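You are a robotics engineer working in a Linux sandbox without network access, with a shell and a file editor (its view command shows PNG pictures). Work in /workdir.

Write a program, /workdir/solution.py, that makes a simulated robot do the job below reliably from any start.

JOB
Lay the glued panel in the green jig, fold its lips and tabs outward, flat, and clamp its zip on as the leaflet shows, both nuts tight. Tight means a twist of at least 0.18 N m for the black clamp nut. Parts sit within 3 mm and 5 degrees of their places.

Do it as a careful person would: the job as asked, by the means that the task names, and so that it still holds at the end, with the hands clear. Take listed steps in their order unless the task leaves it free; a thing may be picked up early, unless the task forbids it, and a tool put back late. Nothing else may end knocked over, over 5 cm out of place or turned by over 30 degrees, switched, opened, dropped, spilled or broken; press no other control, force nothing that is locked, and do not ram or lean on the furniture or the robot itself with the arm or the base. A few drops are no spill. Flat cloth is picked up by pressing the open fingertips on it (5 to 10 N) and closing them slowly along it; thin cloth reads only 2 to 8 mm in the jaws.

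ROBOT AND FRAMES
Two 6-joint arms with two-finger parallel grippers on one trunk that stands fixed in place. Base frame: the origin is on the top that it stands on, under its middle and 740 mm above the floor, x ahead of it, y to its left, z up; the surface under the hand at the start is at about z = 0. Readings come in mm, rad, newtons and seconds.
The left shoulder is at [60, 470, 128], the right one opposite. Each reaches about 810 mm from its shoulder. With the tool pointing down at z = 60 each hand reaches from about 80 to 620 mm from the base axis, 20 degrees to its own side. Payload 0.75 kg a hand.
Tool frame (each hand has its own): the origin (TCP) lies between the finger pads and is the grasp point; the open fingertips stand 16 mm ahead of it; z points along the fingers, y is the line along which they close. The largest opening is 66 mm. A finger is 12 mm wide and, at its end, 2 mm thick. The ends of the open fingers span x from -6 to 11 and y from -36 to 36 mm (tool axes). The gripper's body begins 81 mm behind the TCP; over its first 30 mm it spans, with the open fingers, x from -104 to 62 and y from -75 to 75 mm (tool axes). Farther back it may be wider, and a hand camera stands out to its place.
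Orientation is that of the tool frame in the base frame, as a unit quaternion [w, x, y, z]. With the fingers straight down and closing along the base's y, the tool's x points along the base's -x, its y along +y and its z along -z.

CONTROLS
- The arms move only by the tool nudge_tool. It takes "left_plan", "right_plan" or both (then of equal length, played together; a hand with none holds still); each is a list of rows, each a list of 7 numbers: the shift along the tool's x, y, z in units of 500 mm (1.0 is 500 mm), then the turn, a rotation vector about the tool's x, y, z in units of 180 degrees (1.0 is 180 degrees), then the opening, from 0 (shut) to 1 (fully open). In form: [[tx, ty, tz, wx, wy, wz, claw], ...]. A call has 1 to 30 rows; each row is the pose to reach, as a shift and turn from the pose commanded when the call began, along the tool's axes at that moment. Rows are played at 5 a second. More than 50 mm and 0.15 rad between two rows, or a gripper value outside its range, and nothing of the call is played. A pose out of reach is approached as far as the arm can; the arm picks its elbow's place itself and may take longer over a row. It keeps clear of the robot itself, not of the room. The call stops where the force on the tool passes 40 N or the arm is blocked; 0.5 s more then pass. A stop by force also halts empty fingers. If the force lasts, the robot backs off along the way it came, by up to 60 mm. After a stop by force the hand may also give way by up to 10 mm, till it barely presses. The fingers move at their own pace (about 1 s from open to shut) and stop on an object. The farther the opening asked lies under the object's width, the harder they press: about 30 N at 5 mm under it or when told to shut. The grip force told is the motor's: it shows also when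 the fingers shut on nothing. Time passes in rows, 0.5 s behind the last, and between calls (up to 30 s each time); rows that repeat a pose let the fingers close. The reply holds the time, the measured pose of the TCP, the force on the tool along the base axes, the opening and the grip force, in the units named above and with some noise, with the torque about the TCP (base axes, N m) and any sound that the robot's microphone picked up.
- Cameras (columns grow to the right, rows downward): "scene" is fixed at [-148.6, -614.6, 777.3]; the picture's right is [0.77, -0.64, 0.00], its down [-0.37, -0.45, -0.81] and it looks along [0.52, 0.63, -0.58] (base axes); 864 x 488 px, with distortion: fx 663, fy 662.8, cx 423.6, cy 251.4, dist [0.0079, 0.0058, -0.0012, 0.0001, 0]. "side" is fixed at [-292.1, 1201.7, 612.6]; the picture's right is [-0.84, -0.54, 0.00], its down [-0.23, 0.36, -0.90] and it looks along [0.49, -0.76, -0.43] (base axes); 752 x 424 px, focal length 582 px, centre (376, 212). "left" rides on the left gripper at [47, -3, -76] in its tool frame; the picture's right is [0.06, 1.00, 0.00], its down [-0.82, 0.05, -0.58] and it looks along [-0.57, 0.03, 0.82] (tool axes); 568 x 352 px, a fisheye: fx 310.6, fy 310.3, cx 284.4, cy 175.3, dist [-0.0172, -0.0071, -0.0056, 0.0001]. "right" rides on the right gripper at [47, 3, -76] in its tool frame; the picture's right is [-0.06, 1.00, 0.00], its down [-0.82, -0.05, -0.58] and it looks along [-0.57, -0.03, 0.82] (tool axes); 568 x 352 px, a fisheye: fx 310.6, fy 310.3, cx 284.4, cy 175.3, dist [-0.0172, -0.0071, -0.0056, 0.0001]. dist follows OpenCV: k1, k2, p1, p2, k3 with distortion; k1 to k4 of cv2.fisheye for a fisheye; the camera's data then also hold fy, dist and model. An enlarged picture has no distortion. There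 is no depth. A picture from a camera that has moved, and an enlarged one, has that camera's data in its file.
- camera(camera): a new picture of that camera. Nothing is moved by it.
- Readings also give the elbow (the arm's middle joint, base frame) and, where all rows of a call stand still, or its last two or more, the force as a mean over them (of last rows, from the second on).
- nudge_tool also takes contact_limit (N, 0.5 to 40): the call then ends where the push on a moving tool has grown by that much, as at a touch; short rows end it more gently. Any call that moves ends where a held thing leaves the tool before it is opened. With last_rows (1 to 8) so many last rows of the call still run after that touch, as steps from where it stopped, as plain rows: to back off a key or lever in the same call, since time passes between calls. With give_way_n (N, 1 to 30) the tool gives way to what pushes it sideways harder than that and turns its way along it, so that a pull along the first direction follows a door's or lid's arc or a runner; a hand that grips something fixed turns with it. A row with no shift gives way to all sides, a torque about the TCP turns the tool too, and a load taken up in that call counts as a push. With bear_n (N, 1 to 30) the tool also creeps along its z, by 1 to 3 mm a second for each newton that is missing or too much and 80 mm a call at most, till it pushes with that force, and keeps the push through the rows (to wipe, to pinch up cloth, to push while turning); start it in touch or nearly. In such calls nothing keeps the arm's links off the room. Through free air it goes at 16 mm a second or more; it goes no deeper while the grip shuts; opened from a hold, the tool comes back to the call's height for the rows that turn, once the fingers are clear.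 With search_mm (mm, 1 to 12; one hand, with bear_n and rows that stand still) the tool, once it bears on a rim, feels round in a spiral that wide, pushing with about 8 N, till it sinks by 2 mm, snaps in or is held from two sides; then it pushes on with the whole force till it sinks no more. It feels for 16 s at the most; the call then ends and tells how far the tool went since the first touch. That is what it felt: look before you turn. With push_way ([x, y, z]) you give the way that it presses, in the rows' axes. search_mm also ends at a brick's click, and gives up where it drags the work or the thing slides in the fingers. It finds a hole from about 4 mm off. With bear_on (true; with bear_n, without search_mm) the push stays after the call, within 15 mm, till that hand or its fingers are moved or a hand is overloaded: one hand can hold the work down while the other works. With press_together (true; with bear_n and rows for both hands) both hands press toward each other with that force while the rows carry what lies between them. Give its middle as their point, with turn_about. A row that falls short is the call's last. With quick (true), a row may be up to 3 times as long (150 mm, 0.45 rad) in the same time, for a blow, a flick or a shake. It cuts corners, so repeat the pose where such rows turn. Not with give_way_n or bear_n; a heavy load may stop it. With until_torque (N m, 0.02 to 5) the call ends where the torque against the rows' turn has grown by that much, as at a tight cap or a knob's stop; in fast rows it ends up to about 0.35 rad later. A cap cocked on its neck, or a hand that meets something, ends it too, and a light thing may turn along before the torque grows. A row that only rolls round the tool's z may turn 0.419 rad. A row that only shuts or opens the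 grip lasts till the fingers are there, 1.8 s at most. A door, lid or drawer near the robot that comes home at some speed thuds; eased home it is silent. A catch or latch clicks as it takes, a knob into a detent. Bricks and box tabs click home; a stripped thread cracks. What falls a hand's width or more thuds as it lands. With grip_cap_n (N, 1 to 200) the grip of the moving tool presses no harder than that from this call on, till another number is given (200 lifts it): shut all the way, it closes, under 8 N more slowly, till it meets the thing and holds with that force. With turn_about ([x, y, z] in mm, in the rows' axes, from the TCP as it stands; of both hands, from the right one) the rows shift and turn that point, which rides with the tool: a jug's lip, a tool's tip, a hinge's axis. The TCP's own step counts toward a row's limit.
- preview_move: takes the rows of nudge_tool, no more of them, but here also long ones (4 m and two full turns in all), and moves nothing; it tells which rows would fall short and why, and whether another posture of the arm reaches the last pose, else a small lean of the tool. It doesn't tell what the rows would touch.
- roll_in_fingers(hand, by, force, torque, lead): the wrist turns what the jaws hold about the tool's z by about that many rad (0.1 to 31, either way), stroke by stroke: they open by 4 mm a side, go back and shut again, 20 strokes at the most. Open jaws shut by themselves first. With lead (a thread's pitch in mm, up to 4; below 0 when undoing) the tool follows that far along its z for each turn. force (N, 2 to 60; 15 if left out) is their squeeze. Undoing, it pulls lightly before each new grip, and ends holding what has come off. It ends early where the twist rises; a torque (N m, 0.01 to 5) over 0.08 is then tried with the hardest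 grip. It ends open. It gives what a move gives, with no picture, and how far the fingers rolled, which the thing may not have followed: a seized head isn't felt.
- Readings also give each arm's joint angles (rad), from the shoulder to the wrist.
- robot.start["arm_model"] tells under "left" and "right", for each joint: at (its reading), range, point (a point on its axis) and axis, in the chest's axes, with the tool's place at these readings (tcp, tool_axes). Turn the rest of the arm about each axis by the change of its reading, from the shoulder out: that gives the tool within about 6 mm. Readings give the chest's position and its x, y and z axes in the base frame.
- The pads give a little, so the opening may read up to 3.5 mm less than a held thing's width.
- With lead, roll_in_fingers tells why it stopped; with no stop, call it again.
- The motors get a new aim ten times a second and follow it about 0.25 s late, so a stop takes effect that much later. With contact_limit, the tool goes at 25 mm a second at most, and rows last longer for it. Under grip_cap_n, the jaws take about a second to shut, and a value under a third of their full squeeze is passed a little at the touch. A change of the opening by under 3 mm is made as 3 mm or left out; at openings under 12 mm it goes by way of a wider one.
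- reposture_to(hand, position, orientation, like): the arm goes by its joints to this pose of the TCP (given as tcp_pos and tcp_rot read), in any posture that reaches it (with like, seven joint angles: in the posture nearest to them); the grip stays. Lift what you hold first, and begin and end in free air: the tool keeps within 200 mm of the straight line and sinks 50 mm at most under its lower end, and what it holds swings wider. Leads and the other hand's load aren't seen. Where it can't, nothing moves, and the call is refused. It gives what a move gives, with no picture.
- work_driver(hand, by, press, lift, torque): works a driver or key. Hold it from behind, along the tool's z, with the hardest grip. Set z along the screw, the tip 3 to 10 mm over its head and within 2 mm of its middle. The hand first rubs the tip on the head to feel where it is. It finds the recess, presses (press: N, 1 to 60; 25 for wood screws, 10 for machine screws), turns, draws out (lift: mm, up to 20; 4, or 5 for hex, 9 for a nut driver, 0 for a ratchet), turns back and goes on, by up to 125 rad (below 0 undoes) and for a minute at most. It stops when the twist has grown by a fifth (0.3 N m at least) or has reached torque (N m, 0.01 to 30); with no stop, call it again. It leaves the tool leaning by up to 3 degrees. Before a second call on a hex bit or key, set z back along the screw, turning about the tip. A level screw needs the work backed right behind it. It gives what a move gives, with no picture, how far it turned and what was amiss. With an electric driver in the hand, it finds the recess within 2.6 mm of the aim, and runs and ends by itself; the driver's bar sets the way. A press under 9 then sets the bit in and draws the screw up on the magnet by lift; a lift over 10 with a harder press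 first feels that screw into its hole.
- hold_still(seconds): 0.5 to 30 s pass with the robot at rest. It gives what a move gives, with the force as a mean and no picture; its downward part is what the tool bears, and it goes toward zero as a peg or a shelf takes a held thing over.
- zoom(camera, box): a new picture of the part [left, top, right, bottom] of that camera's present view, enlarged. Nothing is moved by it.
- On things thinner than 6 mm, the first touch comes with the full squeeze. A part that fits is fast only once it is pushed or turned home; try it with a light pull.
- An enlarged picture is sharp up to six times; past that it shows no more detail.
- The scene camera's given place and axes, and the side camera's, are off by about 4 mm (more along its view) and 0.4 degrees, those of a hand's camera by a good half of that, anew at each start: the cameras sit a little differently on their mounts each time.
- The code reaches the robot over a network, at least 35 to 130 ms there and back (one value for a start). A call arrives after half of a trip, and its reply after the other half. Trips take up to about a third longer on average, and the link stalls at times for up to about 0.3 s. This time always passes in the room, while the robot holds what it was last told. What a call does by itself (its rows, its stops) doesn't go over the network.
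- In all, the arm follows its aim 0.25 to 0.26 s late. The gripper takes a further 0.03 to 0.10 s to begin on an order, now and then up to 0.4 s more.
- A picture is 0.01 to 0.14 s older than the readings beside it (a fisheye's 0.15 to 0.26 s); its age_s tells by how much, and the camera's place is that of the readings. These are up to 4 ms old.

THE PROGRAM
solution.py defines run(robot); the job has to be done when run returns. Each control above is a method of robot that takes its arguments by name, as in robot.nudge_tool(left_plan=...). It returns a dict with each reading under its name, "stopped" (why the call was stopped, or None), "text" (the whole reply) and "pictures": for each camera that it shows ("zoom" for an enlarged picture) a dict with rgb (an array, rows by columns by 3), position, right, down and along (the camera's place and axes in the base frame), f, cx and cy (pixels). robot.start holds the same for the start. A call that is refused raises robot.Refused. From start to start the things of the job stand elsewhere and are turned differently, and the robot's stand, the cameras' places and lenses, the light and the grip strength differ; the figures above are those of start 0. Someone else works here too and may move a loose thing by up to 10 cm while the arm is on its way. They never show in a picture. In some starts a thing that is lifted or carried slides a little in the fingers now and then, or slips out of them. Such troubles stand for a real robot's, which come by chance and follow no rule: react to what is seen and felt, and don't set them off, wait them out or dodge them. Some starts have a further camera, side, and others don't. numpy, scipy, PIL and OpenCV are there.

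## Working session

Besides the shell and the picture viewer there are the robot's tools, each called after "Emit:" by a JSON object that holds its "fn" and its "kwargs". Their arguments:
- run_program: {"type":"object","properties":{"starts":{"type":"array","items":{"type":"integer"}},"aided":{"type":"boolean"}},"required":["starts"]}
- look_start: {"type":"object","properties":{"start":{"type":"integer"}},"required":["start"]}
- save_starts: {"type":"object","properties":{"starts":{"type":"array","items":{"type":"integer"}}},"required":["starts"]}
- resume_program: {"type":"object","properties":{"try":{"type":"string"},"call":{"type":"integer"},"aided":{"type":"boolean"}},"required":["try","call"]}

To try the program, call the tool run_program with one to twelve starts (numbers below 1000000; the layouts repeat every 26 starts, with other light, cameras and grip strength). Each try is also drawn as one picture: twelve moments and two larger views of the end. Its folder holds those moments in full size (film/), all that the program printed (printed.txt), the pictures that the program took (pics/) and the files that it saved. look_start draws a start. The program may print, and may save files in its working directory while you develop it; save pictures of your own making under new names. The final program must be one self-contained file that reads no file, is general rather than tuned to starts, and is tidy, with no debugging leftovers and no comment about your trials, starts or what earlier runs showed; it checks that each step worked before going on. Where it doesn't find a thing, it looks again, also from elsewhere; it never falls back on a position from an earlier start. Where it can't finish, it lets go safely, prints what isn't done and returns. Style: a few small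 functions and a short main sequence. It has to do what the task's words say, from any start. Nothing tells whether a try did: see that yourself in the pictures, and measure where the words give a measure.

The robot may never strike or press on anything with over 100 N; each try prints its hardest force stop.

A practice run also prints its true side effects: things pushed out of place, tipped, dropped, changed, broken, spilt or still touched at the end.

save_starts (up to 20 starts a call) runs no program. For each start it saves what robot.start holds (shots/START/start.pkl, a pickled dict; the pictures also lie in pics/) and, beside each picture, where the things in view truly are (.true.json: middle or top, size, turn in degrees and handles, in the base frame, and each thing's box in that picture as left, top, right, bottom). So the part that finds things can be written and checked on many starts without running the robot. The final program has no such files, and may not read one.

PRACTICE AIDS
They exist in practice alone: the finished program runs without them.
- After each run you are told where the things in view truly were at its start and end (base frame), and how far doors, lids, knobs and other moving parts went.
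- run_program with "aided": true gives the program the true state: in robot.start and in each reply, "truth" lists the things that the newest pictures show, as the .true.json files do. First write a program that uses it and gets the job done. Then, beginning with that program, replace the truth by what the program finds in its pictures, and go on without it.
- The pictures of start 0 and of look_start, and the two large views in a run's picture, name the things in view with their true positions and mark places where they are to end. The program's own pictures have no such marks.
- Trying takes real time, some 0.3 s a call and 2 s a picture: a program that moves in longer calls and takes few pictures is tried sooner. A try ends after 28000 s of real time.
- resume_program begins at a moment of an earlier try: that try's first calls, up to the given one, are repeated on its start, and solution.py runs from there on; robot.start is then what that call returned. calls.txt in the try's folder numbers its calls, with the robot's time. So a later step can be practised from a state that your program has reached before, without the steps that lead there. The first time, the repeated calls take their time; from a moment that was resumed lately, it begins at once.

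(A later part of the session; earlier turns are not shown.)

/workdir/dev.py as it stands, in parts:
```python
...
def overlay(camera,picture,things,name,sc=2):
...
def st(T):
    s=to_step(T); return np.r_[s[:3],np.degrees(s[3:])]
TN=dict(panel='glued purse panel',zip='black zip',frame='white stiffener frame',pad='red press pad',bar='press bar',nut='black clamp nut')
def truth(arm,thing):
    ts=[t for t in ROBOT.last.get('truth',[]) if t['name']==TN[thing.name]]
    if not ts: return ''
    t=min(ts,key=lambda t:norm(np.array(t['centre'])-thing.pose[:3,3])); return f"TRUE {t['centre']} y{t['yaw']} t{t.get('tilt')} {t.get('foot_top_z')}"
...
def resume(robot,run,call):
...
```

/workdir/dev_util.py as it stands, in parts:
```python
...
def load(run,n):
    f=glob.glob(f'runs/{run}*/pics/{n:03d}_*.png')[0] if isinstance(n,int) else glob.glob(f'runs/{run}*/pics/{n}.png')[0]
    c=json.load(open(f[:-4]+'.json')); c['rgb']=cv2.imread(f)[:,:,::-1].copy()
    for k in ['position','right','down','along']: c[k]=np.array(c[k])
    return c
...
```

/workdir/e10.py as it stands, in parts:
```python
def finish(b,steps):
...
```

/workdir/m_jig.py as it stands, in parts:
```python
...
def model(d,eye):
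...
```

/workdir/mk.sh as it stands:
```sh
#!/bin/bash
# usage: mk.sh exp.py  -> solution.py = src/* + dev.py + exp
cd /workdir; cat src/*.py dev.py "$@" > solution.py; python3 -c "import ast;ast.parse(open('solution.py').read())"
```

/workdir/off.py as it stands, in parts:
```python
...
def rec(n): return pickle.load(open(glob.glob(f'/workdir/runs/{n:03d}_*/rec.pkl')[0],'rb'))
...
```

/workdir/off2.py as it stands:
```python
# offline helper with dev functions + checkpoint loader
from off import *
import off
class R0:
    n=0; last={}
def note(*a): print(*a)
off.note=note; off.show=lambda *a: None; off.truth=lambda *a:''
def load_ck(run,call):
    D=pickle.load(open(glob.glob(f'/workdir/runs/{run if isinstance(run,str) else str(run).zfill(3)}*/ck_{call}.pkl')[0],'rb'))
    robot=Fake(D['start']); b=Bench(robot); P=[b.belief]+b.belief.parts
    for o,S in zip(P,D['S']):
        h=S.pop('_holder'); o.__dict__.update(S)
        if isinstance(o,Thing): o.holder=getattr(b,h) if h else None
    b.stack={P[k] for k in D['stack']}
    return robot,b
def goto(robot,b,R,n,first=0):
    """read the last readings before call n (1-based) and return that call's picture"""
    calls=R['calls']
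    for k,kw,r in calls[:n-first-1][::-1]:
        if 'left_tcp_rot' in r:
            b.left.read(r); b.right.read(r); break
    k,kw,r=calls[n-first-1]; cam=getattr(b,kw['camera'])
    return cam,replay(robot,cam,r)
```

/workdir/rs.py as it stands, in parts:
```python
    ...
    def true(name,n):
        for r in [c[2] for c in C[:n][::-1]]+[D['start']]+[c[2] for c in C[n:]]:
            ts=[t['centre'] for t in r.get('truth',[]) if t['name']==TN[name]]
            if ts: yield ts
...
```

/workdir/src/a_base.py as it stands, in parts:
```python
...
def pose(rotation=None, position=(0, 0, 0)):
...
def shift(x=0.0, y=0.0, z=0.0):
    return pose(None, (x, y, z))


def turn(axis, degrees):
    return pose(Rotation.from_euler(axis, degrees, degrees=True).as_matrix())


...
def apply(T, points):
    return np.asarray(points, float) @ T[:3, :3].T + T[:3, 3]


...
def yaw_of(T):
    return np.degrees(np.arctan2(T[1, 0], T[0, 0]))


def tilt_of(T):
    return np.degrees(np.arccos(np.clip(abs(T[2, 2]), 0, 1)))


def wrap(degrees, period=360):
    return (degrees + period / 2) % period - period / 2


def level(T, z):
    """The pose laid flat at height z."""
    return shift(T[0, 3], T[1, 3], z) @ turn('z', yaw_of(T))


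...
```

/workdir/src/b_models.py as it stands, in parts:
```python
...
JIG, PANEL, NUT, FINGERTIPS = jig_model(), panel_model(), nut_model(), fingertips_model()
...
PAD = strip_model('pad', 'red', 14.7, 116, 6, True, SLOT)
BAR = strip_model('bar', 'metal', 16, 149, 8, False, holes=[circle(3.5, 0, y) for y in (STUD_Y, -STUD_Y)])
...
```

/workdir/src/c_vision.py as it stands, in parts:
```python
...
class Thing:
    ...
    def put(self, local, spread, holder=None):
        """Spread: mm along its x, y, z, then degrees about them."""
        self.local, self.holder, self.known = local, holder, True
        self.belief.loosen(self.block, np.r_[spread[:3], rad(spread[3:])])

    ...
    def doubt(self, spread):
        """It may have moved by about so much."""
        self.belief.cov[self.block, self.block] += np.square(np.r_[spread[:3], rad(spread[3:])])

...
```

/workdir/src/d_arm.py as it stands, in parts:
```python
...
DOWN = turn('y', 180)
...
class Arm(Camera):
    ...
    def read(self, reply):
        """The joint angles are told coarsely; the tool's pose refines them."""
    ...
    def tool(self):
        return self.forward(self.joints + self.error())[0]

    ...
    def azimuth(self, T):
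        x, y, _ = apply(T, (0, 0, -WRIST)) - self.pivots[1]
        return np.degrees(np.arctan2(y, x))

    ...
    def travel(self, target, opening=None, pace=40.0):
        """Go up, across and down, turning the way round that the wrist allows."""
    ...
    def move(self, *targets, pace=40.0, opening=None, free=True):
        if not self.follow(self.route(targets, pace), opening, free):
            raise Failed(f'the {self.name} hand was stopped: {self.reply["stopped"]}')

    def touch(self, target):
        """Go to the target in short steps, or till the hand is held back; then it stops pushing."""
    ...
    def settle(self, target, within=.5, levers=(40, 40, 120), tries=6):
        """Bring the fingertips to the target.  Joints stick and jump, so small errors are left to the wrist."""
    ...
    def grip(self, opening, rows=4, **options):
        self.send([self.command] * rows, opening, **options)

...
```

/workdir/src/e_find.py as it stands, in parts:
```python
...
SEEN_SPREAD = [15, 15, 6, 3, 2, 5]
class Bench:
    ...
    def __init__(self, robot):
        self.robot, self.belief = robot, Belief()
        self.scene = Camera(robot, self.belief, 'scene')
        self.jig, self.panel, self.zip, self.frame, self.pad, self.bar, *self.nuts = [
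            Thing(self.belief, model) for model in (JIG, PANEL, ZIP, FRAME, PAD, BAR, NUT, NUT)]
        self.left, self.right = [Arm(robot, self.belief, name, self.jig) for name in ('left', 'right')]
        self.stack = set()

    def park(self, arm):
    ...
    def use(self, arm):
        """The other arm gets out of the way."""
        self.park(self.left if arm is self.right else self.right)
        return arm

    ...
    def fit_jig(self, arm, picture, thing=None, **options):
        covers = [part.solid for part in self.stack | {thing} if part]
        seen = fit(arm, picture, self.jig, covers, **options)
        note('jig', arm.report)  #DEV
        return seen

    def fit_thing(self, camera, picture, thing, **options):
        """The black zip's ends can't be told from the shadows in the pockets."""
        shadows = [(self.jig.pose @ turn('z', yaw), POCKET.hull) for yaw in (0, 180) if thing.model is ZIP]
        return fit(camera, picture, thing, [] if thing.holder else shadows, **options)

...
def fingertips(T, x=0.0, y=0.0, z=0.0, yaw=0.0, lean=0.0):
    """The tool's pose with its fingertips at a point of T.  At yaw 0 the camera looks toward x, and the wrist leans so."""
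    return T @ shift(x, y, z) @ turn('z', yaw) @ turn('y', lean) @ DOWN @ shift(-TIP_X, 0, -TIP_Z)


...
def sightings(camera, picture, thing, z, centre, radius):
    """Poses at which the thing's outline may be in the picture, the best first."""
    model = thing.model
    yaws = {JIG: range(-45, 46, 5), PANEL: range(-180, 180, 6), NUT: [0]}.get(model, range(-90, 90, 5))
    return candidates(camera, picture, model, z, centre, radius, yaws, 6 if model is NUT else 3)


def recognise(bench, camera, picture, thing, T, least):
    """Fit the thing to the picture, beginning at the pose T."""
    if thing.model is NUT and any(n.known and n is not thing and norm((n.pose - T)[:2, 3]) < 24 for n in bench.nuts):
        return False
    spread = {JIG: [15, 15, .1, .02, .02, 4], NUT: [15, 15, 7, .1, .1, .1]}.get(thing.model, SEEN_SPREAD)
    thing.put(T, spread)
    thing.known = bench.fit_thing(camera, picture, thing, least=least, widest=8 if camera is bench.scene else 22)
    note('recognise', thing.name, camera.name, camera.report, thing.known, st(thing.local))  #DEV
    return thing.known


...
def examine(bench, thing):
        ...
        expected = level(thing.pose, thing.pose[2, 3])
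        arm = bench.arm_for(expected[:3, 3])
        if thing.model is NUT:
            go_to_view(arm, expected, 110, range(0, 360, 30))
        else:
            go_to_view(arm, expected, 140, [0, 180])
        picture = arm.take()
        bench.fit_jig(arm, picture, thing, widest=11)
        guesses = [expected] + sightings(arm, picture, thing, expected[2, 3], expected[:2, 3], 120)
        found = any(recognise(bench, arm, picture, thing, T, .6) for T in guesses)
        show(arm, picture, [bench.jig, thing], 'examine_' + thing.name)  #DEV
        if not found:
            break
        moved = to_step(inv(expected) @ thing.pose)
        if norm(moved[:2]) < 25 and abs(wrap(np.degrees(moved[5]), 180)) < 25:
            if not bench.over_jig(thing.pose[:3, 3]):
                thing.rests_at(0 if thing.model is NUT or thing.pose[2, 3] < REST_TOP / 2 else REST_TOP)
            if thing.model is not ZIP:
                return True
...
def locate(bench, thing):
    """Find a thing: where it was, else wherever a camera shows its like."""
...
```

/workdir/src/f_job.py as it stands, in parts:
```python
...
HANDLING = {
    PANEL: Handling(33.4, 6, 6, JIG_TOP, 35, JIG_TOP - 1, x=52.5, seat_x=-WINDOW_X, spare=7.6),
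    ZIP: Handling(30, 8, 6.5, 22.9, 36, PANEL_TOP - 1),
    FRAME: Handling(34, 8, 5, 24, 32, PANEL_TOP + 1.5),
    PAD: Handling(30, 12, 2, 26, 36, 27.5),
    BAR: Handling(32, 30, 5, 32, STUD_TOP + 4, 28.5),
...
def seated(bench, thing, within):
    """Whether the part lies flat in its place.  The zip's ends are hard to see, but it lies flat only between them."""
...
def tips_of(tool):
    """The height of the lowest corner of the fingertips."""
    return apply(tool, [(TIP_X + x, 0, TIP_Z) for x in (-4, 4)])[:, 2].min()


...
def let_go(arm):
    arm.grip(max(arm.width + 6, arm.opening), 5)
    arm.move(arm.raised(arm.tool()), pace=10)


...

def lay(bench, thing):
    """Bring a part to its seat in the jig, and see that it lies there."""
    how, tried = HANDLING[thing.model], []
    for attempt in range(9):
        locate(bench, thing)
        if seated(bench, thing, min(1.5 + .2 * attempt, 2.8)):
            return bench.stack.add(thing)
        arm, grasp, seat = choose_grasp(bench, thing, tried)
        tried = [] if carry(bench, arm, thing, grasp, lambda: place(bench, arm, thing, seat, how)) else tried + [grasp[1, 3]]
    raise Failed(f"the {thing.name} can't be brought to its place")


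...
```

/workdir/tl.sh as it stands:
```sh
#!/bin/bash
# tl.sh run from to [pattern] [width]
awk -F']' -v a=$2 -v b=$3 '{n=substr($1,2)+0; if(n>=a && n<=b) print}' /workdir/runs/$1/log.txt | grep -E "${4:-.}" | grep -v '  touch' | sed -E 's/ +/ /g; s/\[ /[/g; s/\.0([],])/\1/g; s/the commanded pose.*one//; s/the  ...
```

```bash
cd /workdir; cat off.py; for r in 78 80 81; do grep -h "TEST DROP" runs/060_start$r/log.txt | cut -c1-150; done; ls runs/060_start81 | grep -E "bar|ck_"; ls runs/060_start78 | grep -E "pad|ck_"
```

```text
# offline helper: load src
import glob,pickle,os
for f in sorted(glob.glob('/workdir/src/*.py')): exec(compile(open(f).read(),f,'exec'))
np.set_printoptions(precision=2, suppress=True, linewidth=190)
def st(T):
    s=to_step(T); return np.r_[s[:3],np.degrees(s[3:])]
def rec(n): return pickle.load(open(glob.glob(f'/workdir/runs/{n:03d}_*/rec.pkl')[0],'rb'))
class Fake:
    def __init__(s,start): s.start=start
from dev_util import montage
def overlay(camera,picture,things,sc=2):
    im=cv2.resize(np.clip(picture.rgb[:,:,::-1],0,255).astype(np.uint8),None,fx=sc,fy=sc,interpolation=cv2.INTER_CUBIC)
    for t in things:
        T=inv(camera.eye(picture))@t.pose
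        for o in t.model.outlines:
            P=apply(T,o.seen_from(inv(T)[:3,3]))
            for u,v in (picture.project(P[P[:,2]>5])+.5)*sc-.5:
                if abs(u)<5000 and abs(v)<5000: cv2.circle(im,(int(u*16),int(v*16)),16,(255,0,255),-1,cv2.LINE_AA,4)
    return im
def tpose(t): return shift(t['centre'][0],t['centre'][1],t['foot_top_z'][0])@turn('z',t['yaw']+90)
def replay(robot,cam,reply):
    robot.camera=lambda camera: reply

    return cam.take()
def rectify(cam,pic,T,hx,hy,sc=4,z=0):
    xs,ys=np.meshgrid(np.arange(-hx,hx,1/sc),np.arange(-hy,hy,1/sc),indexing='ij')
    px=pic.project(apply(inv(cam.eye(pic))@T,np.stack([xs,ys,np.full_like(xs,z)],-1)))
    return np.clip(pic.sample(pic.rgb,px),0,255).astype(np.uint8)[:,:,::-1].copy()
[43] trouble the left hand was stopped: TEST DROP 9/18 38.6 TRUE [304.0, 299.0, 32.0] y-90.0 t4 [26.0, 38.0]
[140] trouble the left hand was stopped: TEST DROP 12/30 43.5 TRUE [376.0, -16.0, 13.0] y27.0 t6 [0.0, 25.0]
[230] trouble the right hand was stopped: TEST DROP 12/19 47.7 TRUE [340.0, 108.0, 30.0] y-76.0 t2 [25.0, 35.0]
[292] trouble the left hand was stopped: TEST DROP 4/11 43.7 TRUE [415.0, 167.0, 12.0] y-87.0 t138 [0.0, 24.0]
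[42] trouble the left hand was stopped: TEST DROP 10/18 38.2 TRUE [306.0, 213.0, 42.0] y-84.0 t16 [16.0, 69.0]
[128] trouble the right hand was stopped: TEST DROP 3/23 44.5 TRUE [303.0, -110.0, 17.0] y-9.0 t0 [14.0, 19.0]
[190] trouble the right hand was stopped: TEST DROP 15/23 47.7 TRUE [330.0, 73.0, 40.0] y-78.0 t9 [24.0, 56.0]
[253] trouble the left hand was stopped: TEST DROP 4/11 43.7 TRUE [423.0, 114.0, 12.0] y-90.0 t138 [0.0, 24.0]
[47] trouble the left hand was stopped: TEST DROP 9/17 38.4 TRUE [311.0, 208.0, 44.0] y-89.0 t16 [15.0, 73.0]
[157] trouble the left hand was stopped: TEST DROP 8/19 43.4 TRUE [247.0, 16.0, 28.0] y-67.0 t6 [14.0, 42.0]
[304] trouble the right hand was stopped: TEST DROP 13/20 47.5 TRUE [320.0, 92.0, 28.0] y-85.0 t2 [24.0, 33.0]
[360] trouble the left hand was stopped: TEST DROP 2/11 43.7 TRUE [429.0, 98.0, 17.0] y-91.0 t0 [14.0, 20.0]
[419] trouble the left hand was stopped: TEST DROP 7/13 45.6 TRUE [430.0, 110.0, 12.0] y-88.0 t147 [0.0, 24.0]
401_examine_bar.jpg
403_pregrasp_bar.jpg
423_examine_bar.jpg
427_examine_bar.jpg
429_pregrasp_bar.jpg
433_examine_bar.jpg
435_pregrasp_bar.jpg
439_examine_bar.jpg
441_pregrasp_bar.jpg
445_examine_bar.jpg
447_pregrasp_bar.jpg
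451_examine_bar.jpg
453_pregrasp_bar.jpg
457_examine_bar.jpg
459_pregrasp_bar.jpg
463_examine_bar.jpg
465_pregrasp_bar.jpg
469_examine_bar.jpg
471_pregrasp_bar.jpg
479_examine_bar.jpg
481_pregrasp_bar.jpg
485_examine_bar.jpg
487_pregrasp_bar.jpg
491_examine_bar.jpg
493_pregrasp_bar.jpg
497_examine_bar.jpg
499_pregrasp_bar.jpg
503_examine_bar.jpg
505_pregrasp_bar.jpg
509_examine_bar.jpg
511_pregrasp_bar.jpg
515_examine_bar.jpg
517_pregrasp_bar.jpg
521_examine_bar.jpg
523_pregrasp_bar.jpg
527_examine_bar.jpg
529_pregrasp_bar.jpg
537_examine_bar.jpg
539_pregrasp_bar.jpg
543_examine_bar.jpg
545_pregrasp_bar.jpg
549_examine_bar.jpg
551_pregrasp_bar.jpg
555_examine_bar.jpg
557_pregrasp_bar.jpg
561_examine_bar.jpg
563_pregrasp_bar.jpg
567_examine_bar.jpg
569_pregrasp_bar.jpg
573_examine_bar.jpg
575_pregrasp_bar.jpg
579_examine_bar.jpg
581_pregrasp_bar.jpg
585_examine_bar.jpg
587_pregrasp_bar.jpg
ck_135.pkl
ck_23.pkl
ck_26.pkl
ck_283.pkl
ck_342.pkl
ck_397.pkl
277_examine_pad.jpg
279_pregrasp_pad.jpg
296_examine_pad.jpg
298_examine_pad.jpg
302_examine_pad.jpg
327_examine_pad.jpg
352_examine_pad.jpg
ck_121.pkl
ck_214.pkl
ck_22.pkl
ck_25.pkl
ck_273.pkl
```

View /workdir/runs/060_start80/259_examine_pad.jpg

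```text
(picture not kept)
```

```bash
cd /workdir; cat > t1.py <<'EOF'
from off2 import *
import copy
for run,ck,call,name in [('060_start80',233,259,'pad'),('060_start81',397,427,'bar'),('060_start78',273,298,'pad')]:
    R=pickle.load(open(f'/workdir/runs/{run}/rec.pkl','rb'))
    robot,b=load_ck(run,ck); thing=getattr(b,name)
    cam,pic=goto(robot,b,R,call)
    tr=[t for t in R['calls'][call-1][2]['truth'] if t['name'] in dict(pad=['red press pad'],bar=['press bar'])[name]][0]
    print(run,tr['centre'],tr['yaw'],tr.get('tilt'), 'jig',st(b.jig.pose))
    b.fit_jig(cam,pic,None,widest=11)
    S=sightings(cam,pic,thing,14,np.array(tr['centre'][:2])-10,120)
    T=S[0]
    ims=[]
    for roll in (0,-35,35):
        b2=copy.deepcopy(b); t2=getattr(b2,name); c2=getattr(b2,cam.name)
        c=t2.model.height/2
        T2=T@shift(z=c)@turn('y',roll)@shift(z=-c)
        t2.put(T2,[15,15,6,3,2 if roll==0 else 10,5])
        ok=b2.fit_thing(c2,pic,t2,least=.3,widest=22)
        print('  ',roll,ok,c2.report,st(t2.pose),'centre',apply(t2.pose,(0,0,c)))
        ims.append(overlay(c2,pic,[t2])[:330])
    cv2.imwrite(f'v/t1_{run}.png',np.vstack(ims))
EOF
python3 t1.py
```

```text
060_start80 [423.0, 114.0, 12.0] -90.0 138 jig [327.86 119.91   0.01  -0.01   0.01   1.02]
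jig 0.9 86/97 e19/21 s-0.17
   0 False 4.8 119/138 e4/22 s-0.56 [415.53 118.99  14.    -0.     0.     0.  ] centre [415.53 118.99  17.  ]
   -35 True 1.0 138/138 e22/22 s0.05 [417.79 120.02   9.21   0.38 -40.33   1.1 ] centre [415.85 119.98  11.5 ]
   35 False 2.0 115/138 e3/22 s0.05 [412.9  119.    14.32   0.07  35.    -0.02] centre [414.62 119.    16.77]
060_start81 [430.0, 110.0, 12.0] -88.0 147 jig [332.72 117.31   0.01   0.     0.01   0.1 ]
jig 0.8 69/78 e19/21 s-0.19
   0 True 7.8 165/196 e15/40 s-0.61 [425.7  112.96   6.42  -0.21   2.7    1.74] centre [425.89 112.97  10.42]
   -35 True 1.7 193/196 e38/40 s-0.13 [429.54 113.08   8.04   0.42 -32.41   1.73] centre [427.4  113.02  11.42]
   35 True 7.5 164/196 e15/40 s0.04 [424.57 113.03   7.64  -0.31   9.74   1.73] centre [425.24 113.06  11.58]
060_start78 [415.0, 167.0, 12.0] -87.0 138 jig [333.82 164.7   -0.    -0.01   0.02  -0.05]
jig 2.2 90/131 e25/38 s-0.29
   0 False 4.0 120/138 e4/22 s-0.47 [412.47 164.54  14.     0.     0.     5.  ] centre [412.47 164.54  17.  ]
   -35 True 1.2 138/138 e22/22 s0.05 [415.74 166.11   9.32   1.49 -40.22   3.03] centre [413.81 165.98  11.61]
   35 False 2.6 115/138 e3/22 s0.06 [409.89 164.3   14.05  -1.66  34.96   4.89] centre [411.61 164.46  16.51]
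```

```bash
cd /workdir; for d in runs/05[0-9]_* ; do grep -H -E "trouble|setback" $d/log.txt 2>/dev/null | sed -E 's/runs\///; s/\/log.txt//; s/the commanded pose.*one//; s/ +/ /g' | cut -c1-210; done | head -70; ls -d runs/05[0-9]_* | wc -l
```

```text
051_start10:[266] trouble the bar is no longer where it was 46.1 TRUE [285.0, 161.0, 58.0] y-90.0 t0 [54.0, 62.0]
051_start2:[395] trouble the nut is no longer where it was 40.9 TRUE [568.0, 366.0, 8.0] y16.0 t0 [0.0, 15.0]
051_start5:[97] trouble the right hand was stopped: stopped in row 5 (right hand): the held thing left the tool; 10.2 TRUE [324.0, -140.0, 17.0] y20.0 t0 [14.0, 19.0]
051_start5:[115] trouble the fingers missed the zip 14.6 TRUE [323.0, -134.0, 17.0] y20.0 t0 [14.0, 19.0]
051_start7:[44] trouble the left hand was stopped: stopped in row 9 (left hand): the held thing left the tool; 7.6 TRUE [272.0, 353.0, 21.0] y-92.0 t7 [5.0, 36.0]
053_start26:[78] setback the lips and tabs don't all lie flat
053_start26:[104] setback the lips and tabs don't all lie flat
053_start26:[128] setback the lips and tabs don't all lie flat
053_start27:[80] setback the lips and tabs don't all lie flat
053_start27:[107] setback the lips and tabs don't all lie flat
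053_start27:[132] setback the lips and tabs don't all lie flat
053_start28:[80] setback the lips and tabs don't all lie flat
053_start28:[105] setback the lips and tabs don't all lie flat
053_start28:[130] setback the lips and tabs don't all lie flat
053_start29:[86] setback the lips and tabs don't all lie flat
053_start29:[115] setback the lips and tabs don't all lie flat
053_start29:[141] setback the lips and tabs don't all lie flat
053_start30:[42] trouble the left hand was stopped: stopped in row 4 (left hand): the held thing left the tool; 13.3 TRUE [231.0, 416.0, 15.0] y-97.0 t0 [14.0, 15.0]
053_start30:[62] trouble the left hand was stopped: stopped in row 4 (left hand): the held thing left the tool; 14.3 TRUE [233.0, 416.0, 15.0] y-97.0 t0 [14.0, 15.0]
053_start30:[121] setback the lips and tabs don't all lie flat
053_start30:[145] setback the lips and tabs don't all lie flat
053_start30:[169] setback the lips and tabs don't all lie flat
053_start31:[85] setback the lips and tabs don't all lie flat
053_start31:[111] setback the lips and tabs don't all lie flat
053_start31:[134] setback the lips and tabs don't all lie flat
053_start32:[81] setback the lips and tabs don't all lie flat
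053_start32:[107] setback the lips and tabs don't all lie flat
053_start32:[131] setback the lips and tabs don't all lie flat
053_start33:[82] setback the lips and tabs don't all lie flat
053_start33:[106] setback the lips and tabs don't all lie flat
053_start33:[135] setback the lips and tabs don't all lie flat
053_start34:[117] setback the lips and tabs don't all lie flat
053_start34:[142] setback the lips and tabs don't all lie flat
053_start34:[166] setback the lips and tabs don't all lie flat
053_start35:[91] setback the lips and tabs don't all lie flat
053_start35:[116] setback the lips and tabs don't all lie flat
053_start35:[140] setback the lips and tabs don't all lie flat
053_start36:[86] setback the lips and tabs don't all lie flat
053_start36:[114] setback the lips and tabs don't all lie flat
053_start36:[140] setback the lips and tabs don't all lie flat
053_start38:[83] setback the lips and tabs don't all lie flat
053_start38:[107] setback the lips and tabs don't all lie flat
053_start38:[134] setback the lips and tabs don't all lie flat
055_start30:[44] trouble the left hand was stopped: stopped in row 4 (left hand): the held thing left the tool; 13.3 TRUE [233.0, 416.0, 15.0] y-99.0 t0 [14.0, 15.0]
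055_start30:[63] trouble the left hand was stopped: stopped in row 4 (left hand): the held thing left the tool; 14.0 TRUE [237.0, 416.0, 15.0] y-99.0 t0 [14.0, 15.0]
055_start30:[216] trouble the fingers missed the frame 10.5 TRUE [339.0, 114.0, 26.0] y-89.0 t11 [22.0, 30.0]
056_start55:[159] trouble the frame is no longer where it was 48.0 TRUE [197.0, -139.0, 15.0] y-23.0 t0 [14.0, 16.0]
056_start55:[167] trouble the frame is no longer where it was 48.0 TRUE [197.0, -139.0, 15.0] y-23.0 t0 [14.0, 16.0]
056_start55:[184] trouble the frame is no longer where it was 48.0 TRUE [197.0, -139.0, 15.0] y-23.0 t0 [14.0, 16.0]
056_start55:[203] trouble the frame is no longer where it was 48.6 TRUE [197.0, -139.0, 15.0] y-23.0 t0 [14.0, 16.0]
056_start55:[211] trouble the frame is no longer where it was 48.3 TRUE [197.0, -139.0, 15.0] y-23.0 t0 [14.0, 16.0]
056_start55:[217] trouble the frame is no longer where it was 48.0 TRUE [197.0, -139.0, 15.0] y-23.0 t0 [14.0, 16.0]
056_start55:[234] trouble the frame is no longer where it was 48.0 TRUE [197.0, -139.0, 15.0] y-23.0 t0 [14.0, 16.0]
056_start55:[242] trouble the frame is no longer where it was 48.3 TRUE [197.0, -139.0, 15.0] y-23.0 t0 [14.0, 16.0]
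056_start55:[248] trouble the frame is no longer where it was 48.6 TRUE [197.0, -139.0, 15.0] y-23.0 t0 [14.0, 16.0]
056_start55:[250] setback the frame can't be brought to its place
056_start55:[258] trouble the frame is no longer where it was 48.3 TRUE [197.0, -139.0, 15.0] y-23.0 t0 [14.0, 16.0]
056_start55:[264] trouble the frame is no longer where it was 48.6 TRUE [197.0, -139.0, 15.0] y-23.0 t0 [14.0, 16.0]
056_start55:[281] trouble the frame is no longer where it was 47.7 TRUE [197.0, -139.0, 15.0] y-23.0 t0 [14.0, 16.0]
056_start55:[300] trouble the frame is no longer where it was 47.7 TRUE [197.0, -139.0, 15.0] y-23.0 t0 [14.0, 16.0]
056_start55:[319] trouble the frame is no longer where it was 47.7 TRUE [197.0, -139.0, 15.0] y-23.0 t0 [14.0, 16.0]
056_start55:[338] trouble the frame is no longer where it was 47.7 TRUE [197.0, -139.0, 15.0] y-23.0 t0 [14.0, 16.0]
056_start55:[344] trouble the frame is no longer where it was 47.7 TRUE [197.0, -139.0, 15.0] y-23.0 t0 [14.0, 16.0]
056_start55:[364] trouble the frame is no longer where it was 48.0 TRUE [197.0, -139.0, 15.0] y-23.0 t0 [14.0, 16.0]
056_start55:[383] trouble the frame is no longer where it was 48.6 TRUE [197.0, -139.0, 15.0] y-23.0 t0 [14.0, 16.0]
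056_start55:[385] setback the frame can't be brought to its place
056_start55:[395] trouble the frame is no longer where it was 47.7 TRUE [197.0, -139.0, 15.0] y-23.0 t0 [14.0, 16.0]
056_start55:[412] trouble the frame is no longer where it was 47.7 TRUE [197.0, -139.0, 15.0] y-23.0 t0 [14.0, 16.0]
056_start55:[420] trouble the frame is no longer where it was 47.7 TRUE [197.0, -139.0, 15.0] y-23.0 t0 [14.0, 16.0]
056_start59:[78] setback the left hand was stopped: stopped in row 7 (left hand): the force on the tool passed its limit at 40 N (the readings are from after the stop); 
49
```

```bash
cd /workdir; python3 - <<'EOF'
import json,glob
for k in range(13):
    T={}
    for f in glob.glob(f'shots/{k}/pics/*.true.json'):
        d=json.load(open(f)); d=d if isinstance(d,list) else d.get('things',d)
        for t in d: T[(t['name'],tuple(t['centre']))]=t
    print(k,' '.join(f"{n.split()[-1]}({c[0]:.0f},{c[1]:.0f},{t['yaw']:.0f})" for (n,c),t in sorted(T.items()) if n.split()[-1] in('panel','zip','frame','pad','bar','nut')))
EOF
ls runs/060_start80/film
```

```text
0 nut(187,311,86) nut(575,447,150) zip(383,-82,-19) panel(341,488,-89) bar(502,168,-92) pad(438,169,-92) frame(362,-144,-19)
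1 nut(133,341,90) nut(582,373,-56) zip(317,-147,34) panel(335,416,-88) bar(503,148,-91) pad(439,149,-91) frame(354,-202,34)
2 nut(471,389,16) nut(482,475,19) zip(300,-128,-7) panel(298,412,-76) bar(502,115,-90) pad(438,115,-90) frame(292,-194,-7)
3 nut(426,416,67) nut(444,296,142) zip(223,-78,-23) panel(320,402,-91) bar(492,97,-91) pad(428,98,-91) frame(197,-139,-23)
4 nut(439,270,130) nut(502,337,-74) zip(355,-118,-20) panel(232,416,-99) bar(502,115,-90) pad(438,115,-90) frame(332,-179,-20)
5 nut(460,392,-108) nut(464,472,59) zip(313,-144,21) panel(342,429,-94) bar(502,115,-90) pad(438,115,-90) frame(336,-205,21)
6 nut(444,322,-79) nut(447,408,74) zip(324,-134,25) panel(276,423,-104) bar(502,115,-90) pad(438,115,-90) frame(351,-194,25)
7 nut(415,315,-116) nut(433,463,174) zip(224,-87,-9) panel(244,433,-91) bar(502,115,-90) pad(438,115,-90) frame(214,-152,-9)
8 nut(248,236,-157) nut(479,526,110) zip(397,-34,-19) panel(287,515,-101) bar(502,215,-90) pad(438,215,-90) frame(375,-96,-19)
9 nut(102,273,130) nut(470,441,-74) zip(287,-105,-15) panel(311,412,-90) bar(494,103,-92) pad(430,105,-92) frame(270,-169,-15)
10 nut(177,357,15) nut(497,444,108) zip(196,-60,-9) panel(299,475,-82) bar(440,145,-90) pad(376,145,-90) frame(185,-125,-9)
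11 nut(383,353,-92) nut(433,264,-112) zip(369,-98,-1) panel(269,401,-95) bar(495,117,-86) pad(432,113,-86) frame(367,-164,-1)
12 nut(432,309,-48) nut(522,421,77) zip(270,-143,-25) panel(262,402,-81) bar(495,114,-89) pad(431,112,-89) frame(241,-202,-25)
00_0s.png
01_39s.png
02_64s.png
03_107s.png
04_133s.png
05_188s.png
06_227s.png
07_316s.png
08_379s.png
09_502s.png
10_563s.png
11_608s.png
```

```bash
cd /workdir; grep -n "tilt_of" src/*.py; python3 - <<'EOF'
import re
p='src/e_find.py'; s=open(p).read()
s=s.replace("""    spread = {JIG: [15, 15, .1, .02, .02, 4], NUT: [15, 15, 7, .1, .1, .1]}.get(thing.model, SEEN_SPREAD)
    thing.put(T, spread)
""","""    thing.put(T, {JIG: [15, 15, .1, .02, .02, 4], NUT: [15, 15, 7, .1, .1, .1]}.get(thing.model, SEEN_SPREAD))
    thing.doubt([0, 0, 0, 0, 10 * leans(thing), 0])
""")
s=s.replace("""def recognise(bench""","""def leans(thing):
    return tilt_of(thing.pose) > 25


def recognise(bench""")
s=s.replace("""        guesses = [expected] + sightings(arm, picture, thing, expected[2, 3], expected[:2, 3], 120)
        found = any(recognise(bench, arm, picture, thing, T, .6) for T in guesses)
""","""        flat = [expected] + sightings(arm, picture, thing, expected[2, 3], expected[:2, 3], 120)
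        leaning = [T @ turn('y', roll) for T in flat[:2] for roll in (35, -35, 60, -60)]
        guesses = [(.85, flat + leaning)] * (thing.model in (PAD, BAR)) + [(.6, flat)]
        found = any(recognise(bench, arm, picture, thing, T, least) for least, poses in guesses for T in poses)
""")
open(p,'w').write(s)
p='src/f_job.py'; s=open(p).read()
s=s.replace('''def lay(bench, thing):
    """Bring a part to its seat in the jig, and see that it lies there."""
    how, tried = HANDLING[thing.model], []
    for attempt in range(9):
        locate(bench, thing)
        if seated(bench, thing, min(1.5 + .2 * attempt, 2.8)):
''','''def lay_flat(bench, thing):
    """A pad or bar that leans on an edge goes back on its rest.  It may stand on edge there, so a finger tips it over."""
    arm, middle = bench.use(bench.left), level(thing.pose @ shift(z=thing.model.height / 2), 0)
    yaw = min((-90, 90), key=lambda yaw: abs(wrap(yaw_of(middle) + yaw - arm.azimuth(middle @ DOWN))))
    arm.travel(fingertips(middle, z=45, yaw=yaw), 42)
    arm.settle(fingertips(middle, z=45, yaw=yaw), within=.8)
    arm.touch(fingertips(middle, z=2, yaw=yaw))
    arm.grip(0, 8, grip_cap_n=20)
    note('leaning grip', arm.width, tips_of(arm.tool()), truth(arm, thing))  #DEV
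    rest, inward = shift(*bench.origins[thing][:3, 3]) @ turn('z', yaw_of(bench.jig.pose)), 20 if thing.model is PAD else -20
    arm.travel(fingertips(rest, inward, z=20, yaw=-90), pace=20)
    note('leaning carried', arm.width, truth(arm, thing))  #DEV
    arm.touch(fingertips(rest, inward, z=1, yaw=-90))
    arm.grip(44, 6)
    note('leaning released', tips_of(arm.tool()), truth(arm, thing))  #DEV
    arm.move(fingertips(rest, inward, z=20, yaw=-90), fingertips(rest, -inward, z=20, yaw=-90), pace=5)
    note('leaning swept', truth(arm, thing))  #DEV
    thing.put(rest, SEEN_SPREAD)


def lay(bench, thing):
    """Bring a part to its seat in the jig, and see that it lies there."""
    how, tried = HANDLING[thing.model], []
    for attempt in range(9):
        locate(bench, thing)
        bench.origins.setdefault(thing, thing.pose)
        if leans(thing):
            lay_flat(bench, thing)
            continue
        if seated(bench, thing, min(1.5 + .2 * attempt, 2.8)):
''')
open(p,'w').write(s)
p='src/e_find.py'; s=open(p).read()
s=s.replace("        self.stack = set()\n","        self.stack, self.origins = set(), {}              # the things that are in place; where each first lay\n")
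open(p,'w').write(s)
EOF
cat > e13.py <<'EOF'
def main(robot):
    import json
    run,ck,name,org=CASE
    b=resume(robot,run,ck); thing=getattr(b,name)
    b.origins[thing]=b.jig.pose@shift(102.5 if name=='pad' else 166.5,0,14)
    for arm in (b.left,b.right): arm.command=arm.joints; arm.opening=arm.width
    let_go(b.left)
    lay(b,thing); finish(b,[])
CASE=('060_start80',233,'pad',None)
EOF
./mk.sh e13.py; sed -n '250,260p' runs/060_start80/calls.txt | cut -c1-150; sed -n '416,424p' runs/060_start81/calls.txt | cut -c1-150
```

```text
src/a_base.py:70:def tilt_of(T):
250 451.6 s nudge_tool
251 454.9 s nudge_tool
252 457.1 s nudge_tool
253 459.1 s nudge_tool
254 461.0 s nudge_tool
255 462.8 s nudge_tool
256 467.7 s nudge_tool
257 467.8 s camera
258 470.3 s nudge_tool
259 470.4 s camera
260 474.4 s nudge_tool
416 773.9 s nudge_tool
417 776.6 s nudge_tool
418 778.6 s nudge_tool
419 781.3 s nudge_tool
420 783.1 s nudge_tool
421 784.9 s nudge_tool
422 790.2 s nudge_tool
423 790.4 s camera
424 794.5 s nudge_tool
```

Emit:
{"fn": "resume_program", "kwargs": {"try": "060_start80", "call": 255, "aided": true}}

```text
start 80: the program ran to its end; ended at 588 s after 79 calls; force stops 0; side effects: none; picture: runs/061_start80/film.png
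truly, at the start (base frame, mm): glued purse panel middle [298.0, 412.0, 15.0], turned -76.0 degrees; black zip middle [300.0, -128.0, 17.0], turned -7.0 degrees; white stiffener frame middle [292.0, -194.0, 15.0], turned -7.0 degrees; red press pad middle [438.0, 115.0, 17.0], turned -90.0 degrees; press bar middle [502.0, 115.0, 18.0], turned -90.0 degrees; black clamp nut middle [482.0, 475.0, 8.0], turned 19.0 degrees; black clamp nut middle [471.0, 389.0, 8.0], turned 16.0 degrees; letter e type middle [388.0, -467.0, 20.0], turned -90.0 degrees; letter r type middle [388.0, -511.0, 20.0], turned 90.0 degrees; letter t type middle [442.0, -489.0, 20.0], turned -90.0 degrees; letter m type middle [442.0, -533.0, 20.0], turned -90.0 degrees; slotted plate middle [370.0, -365.0, 17.0], turned 0.0 degrees; type board middle [415.0, -555.0, 5.0], turned -90.0 degrees; plate rest middle [370.0, -365.0, 7.0], turned -90.0 degrees; leaflet middle [609.0, -555.0, 133.0], turned -90.0 degrees; lower window lip middle [321.0, 418.0, 19.0], turned to 68.0 degrees (shut 0.0, open 110.0)
truly, at the end (base frame, mm): glued purse panel middle [306.0, 114.0, 21.0], turned -90.0 degrees; black zip middle [335.0, 114.0, 25.0], turned -90.0 degrees; white stiffener frame middle [334.0, 114.0, 24.0], turned -90.0 degrees; red press pad middle [336.0, 114.0, 28.0], turned -90.0 degrees; press bar middle [508.0, 115.0, 18.0], turned -89.0 degrees; black clamp nut middle [482.0, 475.0, 8.0], turned 19.0 degrees; black clamp nut middle [471.0, 389.0, 8.0], turned 16.0 degrees; lower window lip middle [328.0, 114.0, 22.0], turned to -0.0 degrees (shut 0.0, open 110.0); upper window lip middle [344.0, 114.0, 22.0], turned to -0.0 degrees (shut 0.0, open 110.0); letter e type middle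 [388.0, -467.0, 20.0], turned -90.0 degrees; letter r type middle [388.0, -511.0, 20.0], turned 90.0 degrees; slotted plate middle [370.0, -365.0, 17.0], turned 0.0 degrees; bar rest middle [477.0, 114.0, 7.0], turned -90.0 degrees; letter t type middle [442.0, -489.0, 20.0], turned -90.0 degrees; plate rest middle [370.0, -365.0, 7.0], turned -90.0 degrees; letter m type middle [442.0, -533.0, 20.0], turned -90.0 degrees
truly, parts that move: lower window lip turns from 0 (shut) to 110 (open) degrees: 68 at the start, -0 to 68 on the way, -0 at the end; upper window lip turns from 0 (shut) to 110 (open) degrees: 68 at the start, -0 to 68 on the way, -0 at the end
```

```bash
cd /workdir; ./tl.sh 061_start80 0 400 'recog|leaning|grip|trouble|seated|FINISH' 170; sed -i "s/CASE=.*/CASE=('060_start81',397,'bar',None)/" e13.py; ./mk.sh e13.py
```

```text
[237] recognise pad scene 6.6 125/138 e10/22 s0.66 True [410.82 117.18 15.6 -1.59 -2.29 -0.13]
[237] recognise pad scene 7.8 113/138 e4/22 s0.69 False [412.68 87.57 13.97 -0. 0. 0.01]
[237] recognise pad scene 8.8 120/138 e7/22 s0.70 True [412.52 122.1 13.25 -1.76 -2.02 -0.25]
[239] recognise pad left 6.7 120/138 e4/22 s-0.66 False [410.88 117.07 15.58 -0. 0. -0.1 ]
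[239] recognise pad left 6.5 120/138 e4/22 s-0.66 False [413.32 119.63 15.59 -0. 0. 0. ]
[239] recognise pad left 9.7 120/138 e4/22 s-0.62 False [413.52 92.12 15.47 0. 0. -0. ]
[239] recognise pad left 5.7 104/138 e0/22 s-0.41 False [413.31 147.15 15.59 0. 0. -0. ]
[239] recognise pad left 2.0 116/138 e4/22 s0.07 False [408.77 117.14 13.62 0.24 35. -0.02]
[239] recognise pad left 2.6 138/138 e22/22 s0.02 True [416.92 120.03 9.19 0.46 -39.99 1.09]
[263] leaning grip 5.0 4.72625486309682 TRUE [424, 113, 15] y-90.0 t93 [0, 31]
[264] leaning carried 5.0 TRUE [458, 115, 45] y-90.0 t93 [30, 61]
[273] leaning released 18.692918716228156 TRUE [458, 115, 29] y-90.0 t90 [14, 44]
[274] leaning swept TRUE [439, 115, 17] y-90.0 t0 [14, 20]
[276] recognise pad left 2.0 137/138 e22/22 s0.42 True [431.07 122.29 12.64 -0.08 -0.02 0.87]
[291] grip 28.6 10.0 TRUE [439, 115, 17] y-90.0 t0 [14, 20]
[309] recognise pad left 2.0 136/138 e22/22 s0.41 True [328.29 118.97 23.5 0. 0.12 1.22]
[311] seated? pad [1.28 -0.98 -1.75 -0.08 -0.62 0.18] TRUE [336, 114, 28] y-90.0 t0 [25, 31]
[312] FINISH []
```

Emit:
{"fn": "resume_program", "kwargs": {"try": "060_start81", "call": 421, "aided": true}}

```text
start 81: the program ran to its end; ended at 911 s after 78 calls; force stops 0; side effects: none; picture: runs/062_start81/film.png
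truly, at the start (base frame, mm): glued purse panel middle [320.0, 402.0, 15.0], turned -91.0 degrees; black zip middle [223.0, -78.0, 17.0], turned -23.0 degrees; white stiffener frame middle [197.0, -139.0, 15.0], turned -23.0 degrees; red press pad middle [428.0, 98.0, 17.0], turned -91.0 degrees; press bar middle [492.0, 97.0, 18.0], turned -91.0 degrees; black clamp nut middle [426.0, 416.0, 8.0], turned 67.0 degrees; black clamp nut middle [444.0, 296.0, 8.0], turned 142.0 degrees; zip rest middle [210.0, -108.0, 7.0], turned -113.0 degrees; bar rest middle [460.0, 98.0, 7.0], turned -91.0 degrees; lower window lip middle [344.0, 401.0, 19.0], turned to 68.0 degrees (shut 0.0, open 110.0); upper window lip middle [357.0, 401.0, 19.0], turned to 68.0 degrees (shut 0.0, open 110.0); panel rest middle [320.0, 402.0, 7.0], turned -91.0 degrees; first end tab middle [351.0, 487.0, 18.0], turned to 68.0 degrees (shut 0.0, open 110.0); leaflet middle [634.0, 149.0, 133.0], turned -88.0 degrees; slotted plate middle [370.0, -365.0, 17.0], turned 0.0 degrees; plate rest middle [370.0, -365.0, 7.0], turned -90.0 degrees
truly, at the end (base frame, mm): 
truly, parts that move: lower window lip turns from 0 (shut) to 110 (open) degrees: 68 at the start, -0 to 68 on the way, -0 at the end; upper window lip turns from 0 (shut) to 110 (open) degrees: 68 at the start, -0 to 68 on the way, -0 at the end; first end tab turns from 0 (shut) to 110 (open) degrees: 68 at the start, -0 to 68 on the way, -0 at the end
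```

```bash
cd /workdir; ./tl.sh 062_start81 0 600 'recog|leaning|grip|trouble|seated|FINISH|over stud' 170; ./mk.sh e3.py
```

```text
[401] recognise bar scene 12.6 183/196 e29/40 s0.79 True [420.18 109.28 15.44 -1.7 -4.54 0.72]
[401] recognise bar scene 13.1 151/196 e9/40 s0.92 False [424.95 140.04 13.71 0.02 -0.02 -0.01]
[401] recognise bar scene 19.7 168/196 e18/40 s0.85 True [420.79 101.18 14.57 -7.51 -3.92 -2.91]
[403] recognise bar left 8.7 168/196 e17/40 s-0.58 False [420.74 109.22 15.74 -0.02 -0. 0.79]
[403] recognise bar left 8.7 168/196 e17/40 s-0.58 False [423.16 114.22 15.59 -0.04 -0. 0. ]
[403] recognise bar left 10.9 152/196 e5/40 s-0.10 False [422.25 141.75 15.33 0.01 -0. 0. ]
[403] recognise bar left 11.8 168/196 e17/40 s-0.55 False [425.99 86.79 15.56 -0.04 -0. 0. ]
[403] recognise bar left 6.9 164/196 e14/40 s0.07 False [417.29 109.15 13.21 -0.13 35. 0.7 ]
[403] recognise bar left 4.0 196/196 e40/40 s-0.11 True [429.48 112.92 8.08 0.45 -32.7 1.7 ]
[422] leaning grip 7.7 5.513217438600083 TRUE [431, 110, 16] y-88.0 t90 [0, 32]
[423] leaning carried 7.7 TRUE [482, 116, 46] y-90.0 t90 [29, 64]
[432] leaning released 19.935082040177978 TRUE [483, 115, 30] y-90.0 t90 [14, 46]
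[433] leaning swept TRUE [504, 115, 18] y-90.0 t180 [14, 22]
[435] recognise bar left 0.2 195/196 e40/40 s-0.04 True [500.73 116.76 13.07 0.44 -0.59 0.05]
[448] grip 31.6 23.2 TRUE [502, 115, 18] y-90.0 t180 [14, 22]
[464] over stud [0.02 0.48 45.08 0.21 0.03 -0.14] [-2.4 1.9 -3.7] TRUE [335, 115, 50] y-90.0 t180 [45, 55]
[472] recognise bar left 0.4 188/196 e33/40 s-0.16 True [332.27 116.49 31.02 0.67 -0.02 0.46]
[474] seated? bar [-0.19 -0. -0.75 0.08 -1.02 0.29] 
[475] FINISH []
```

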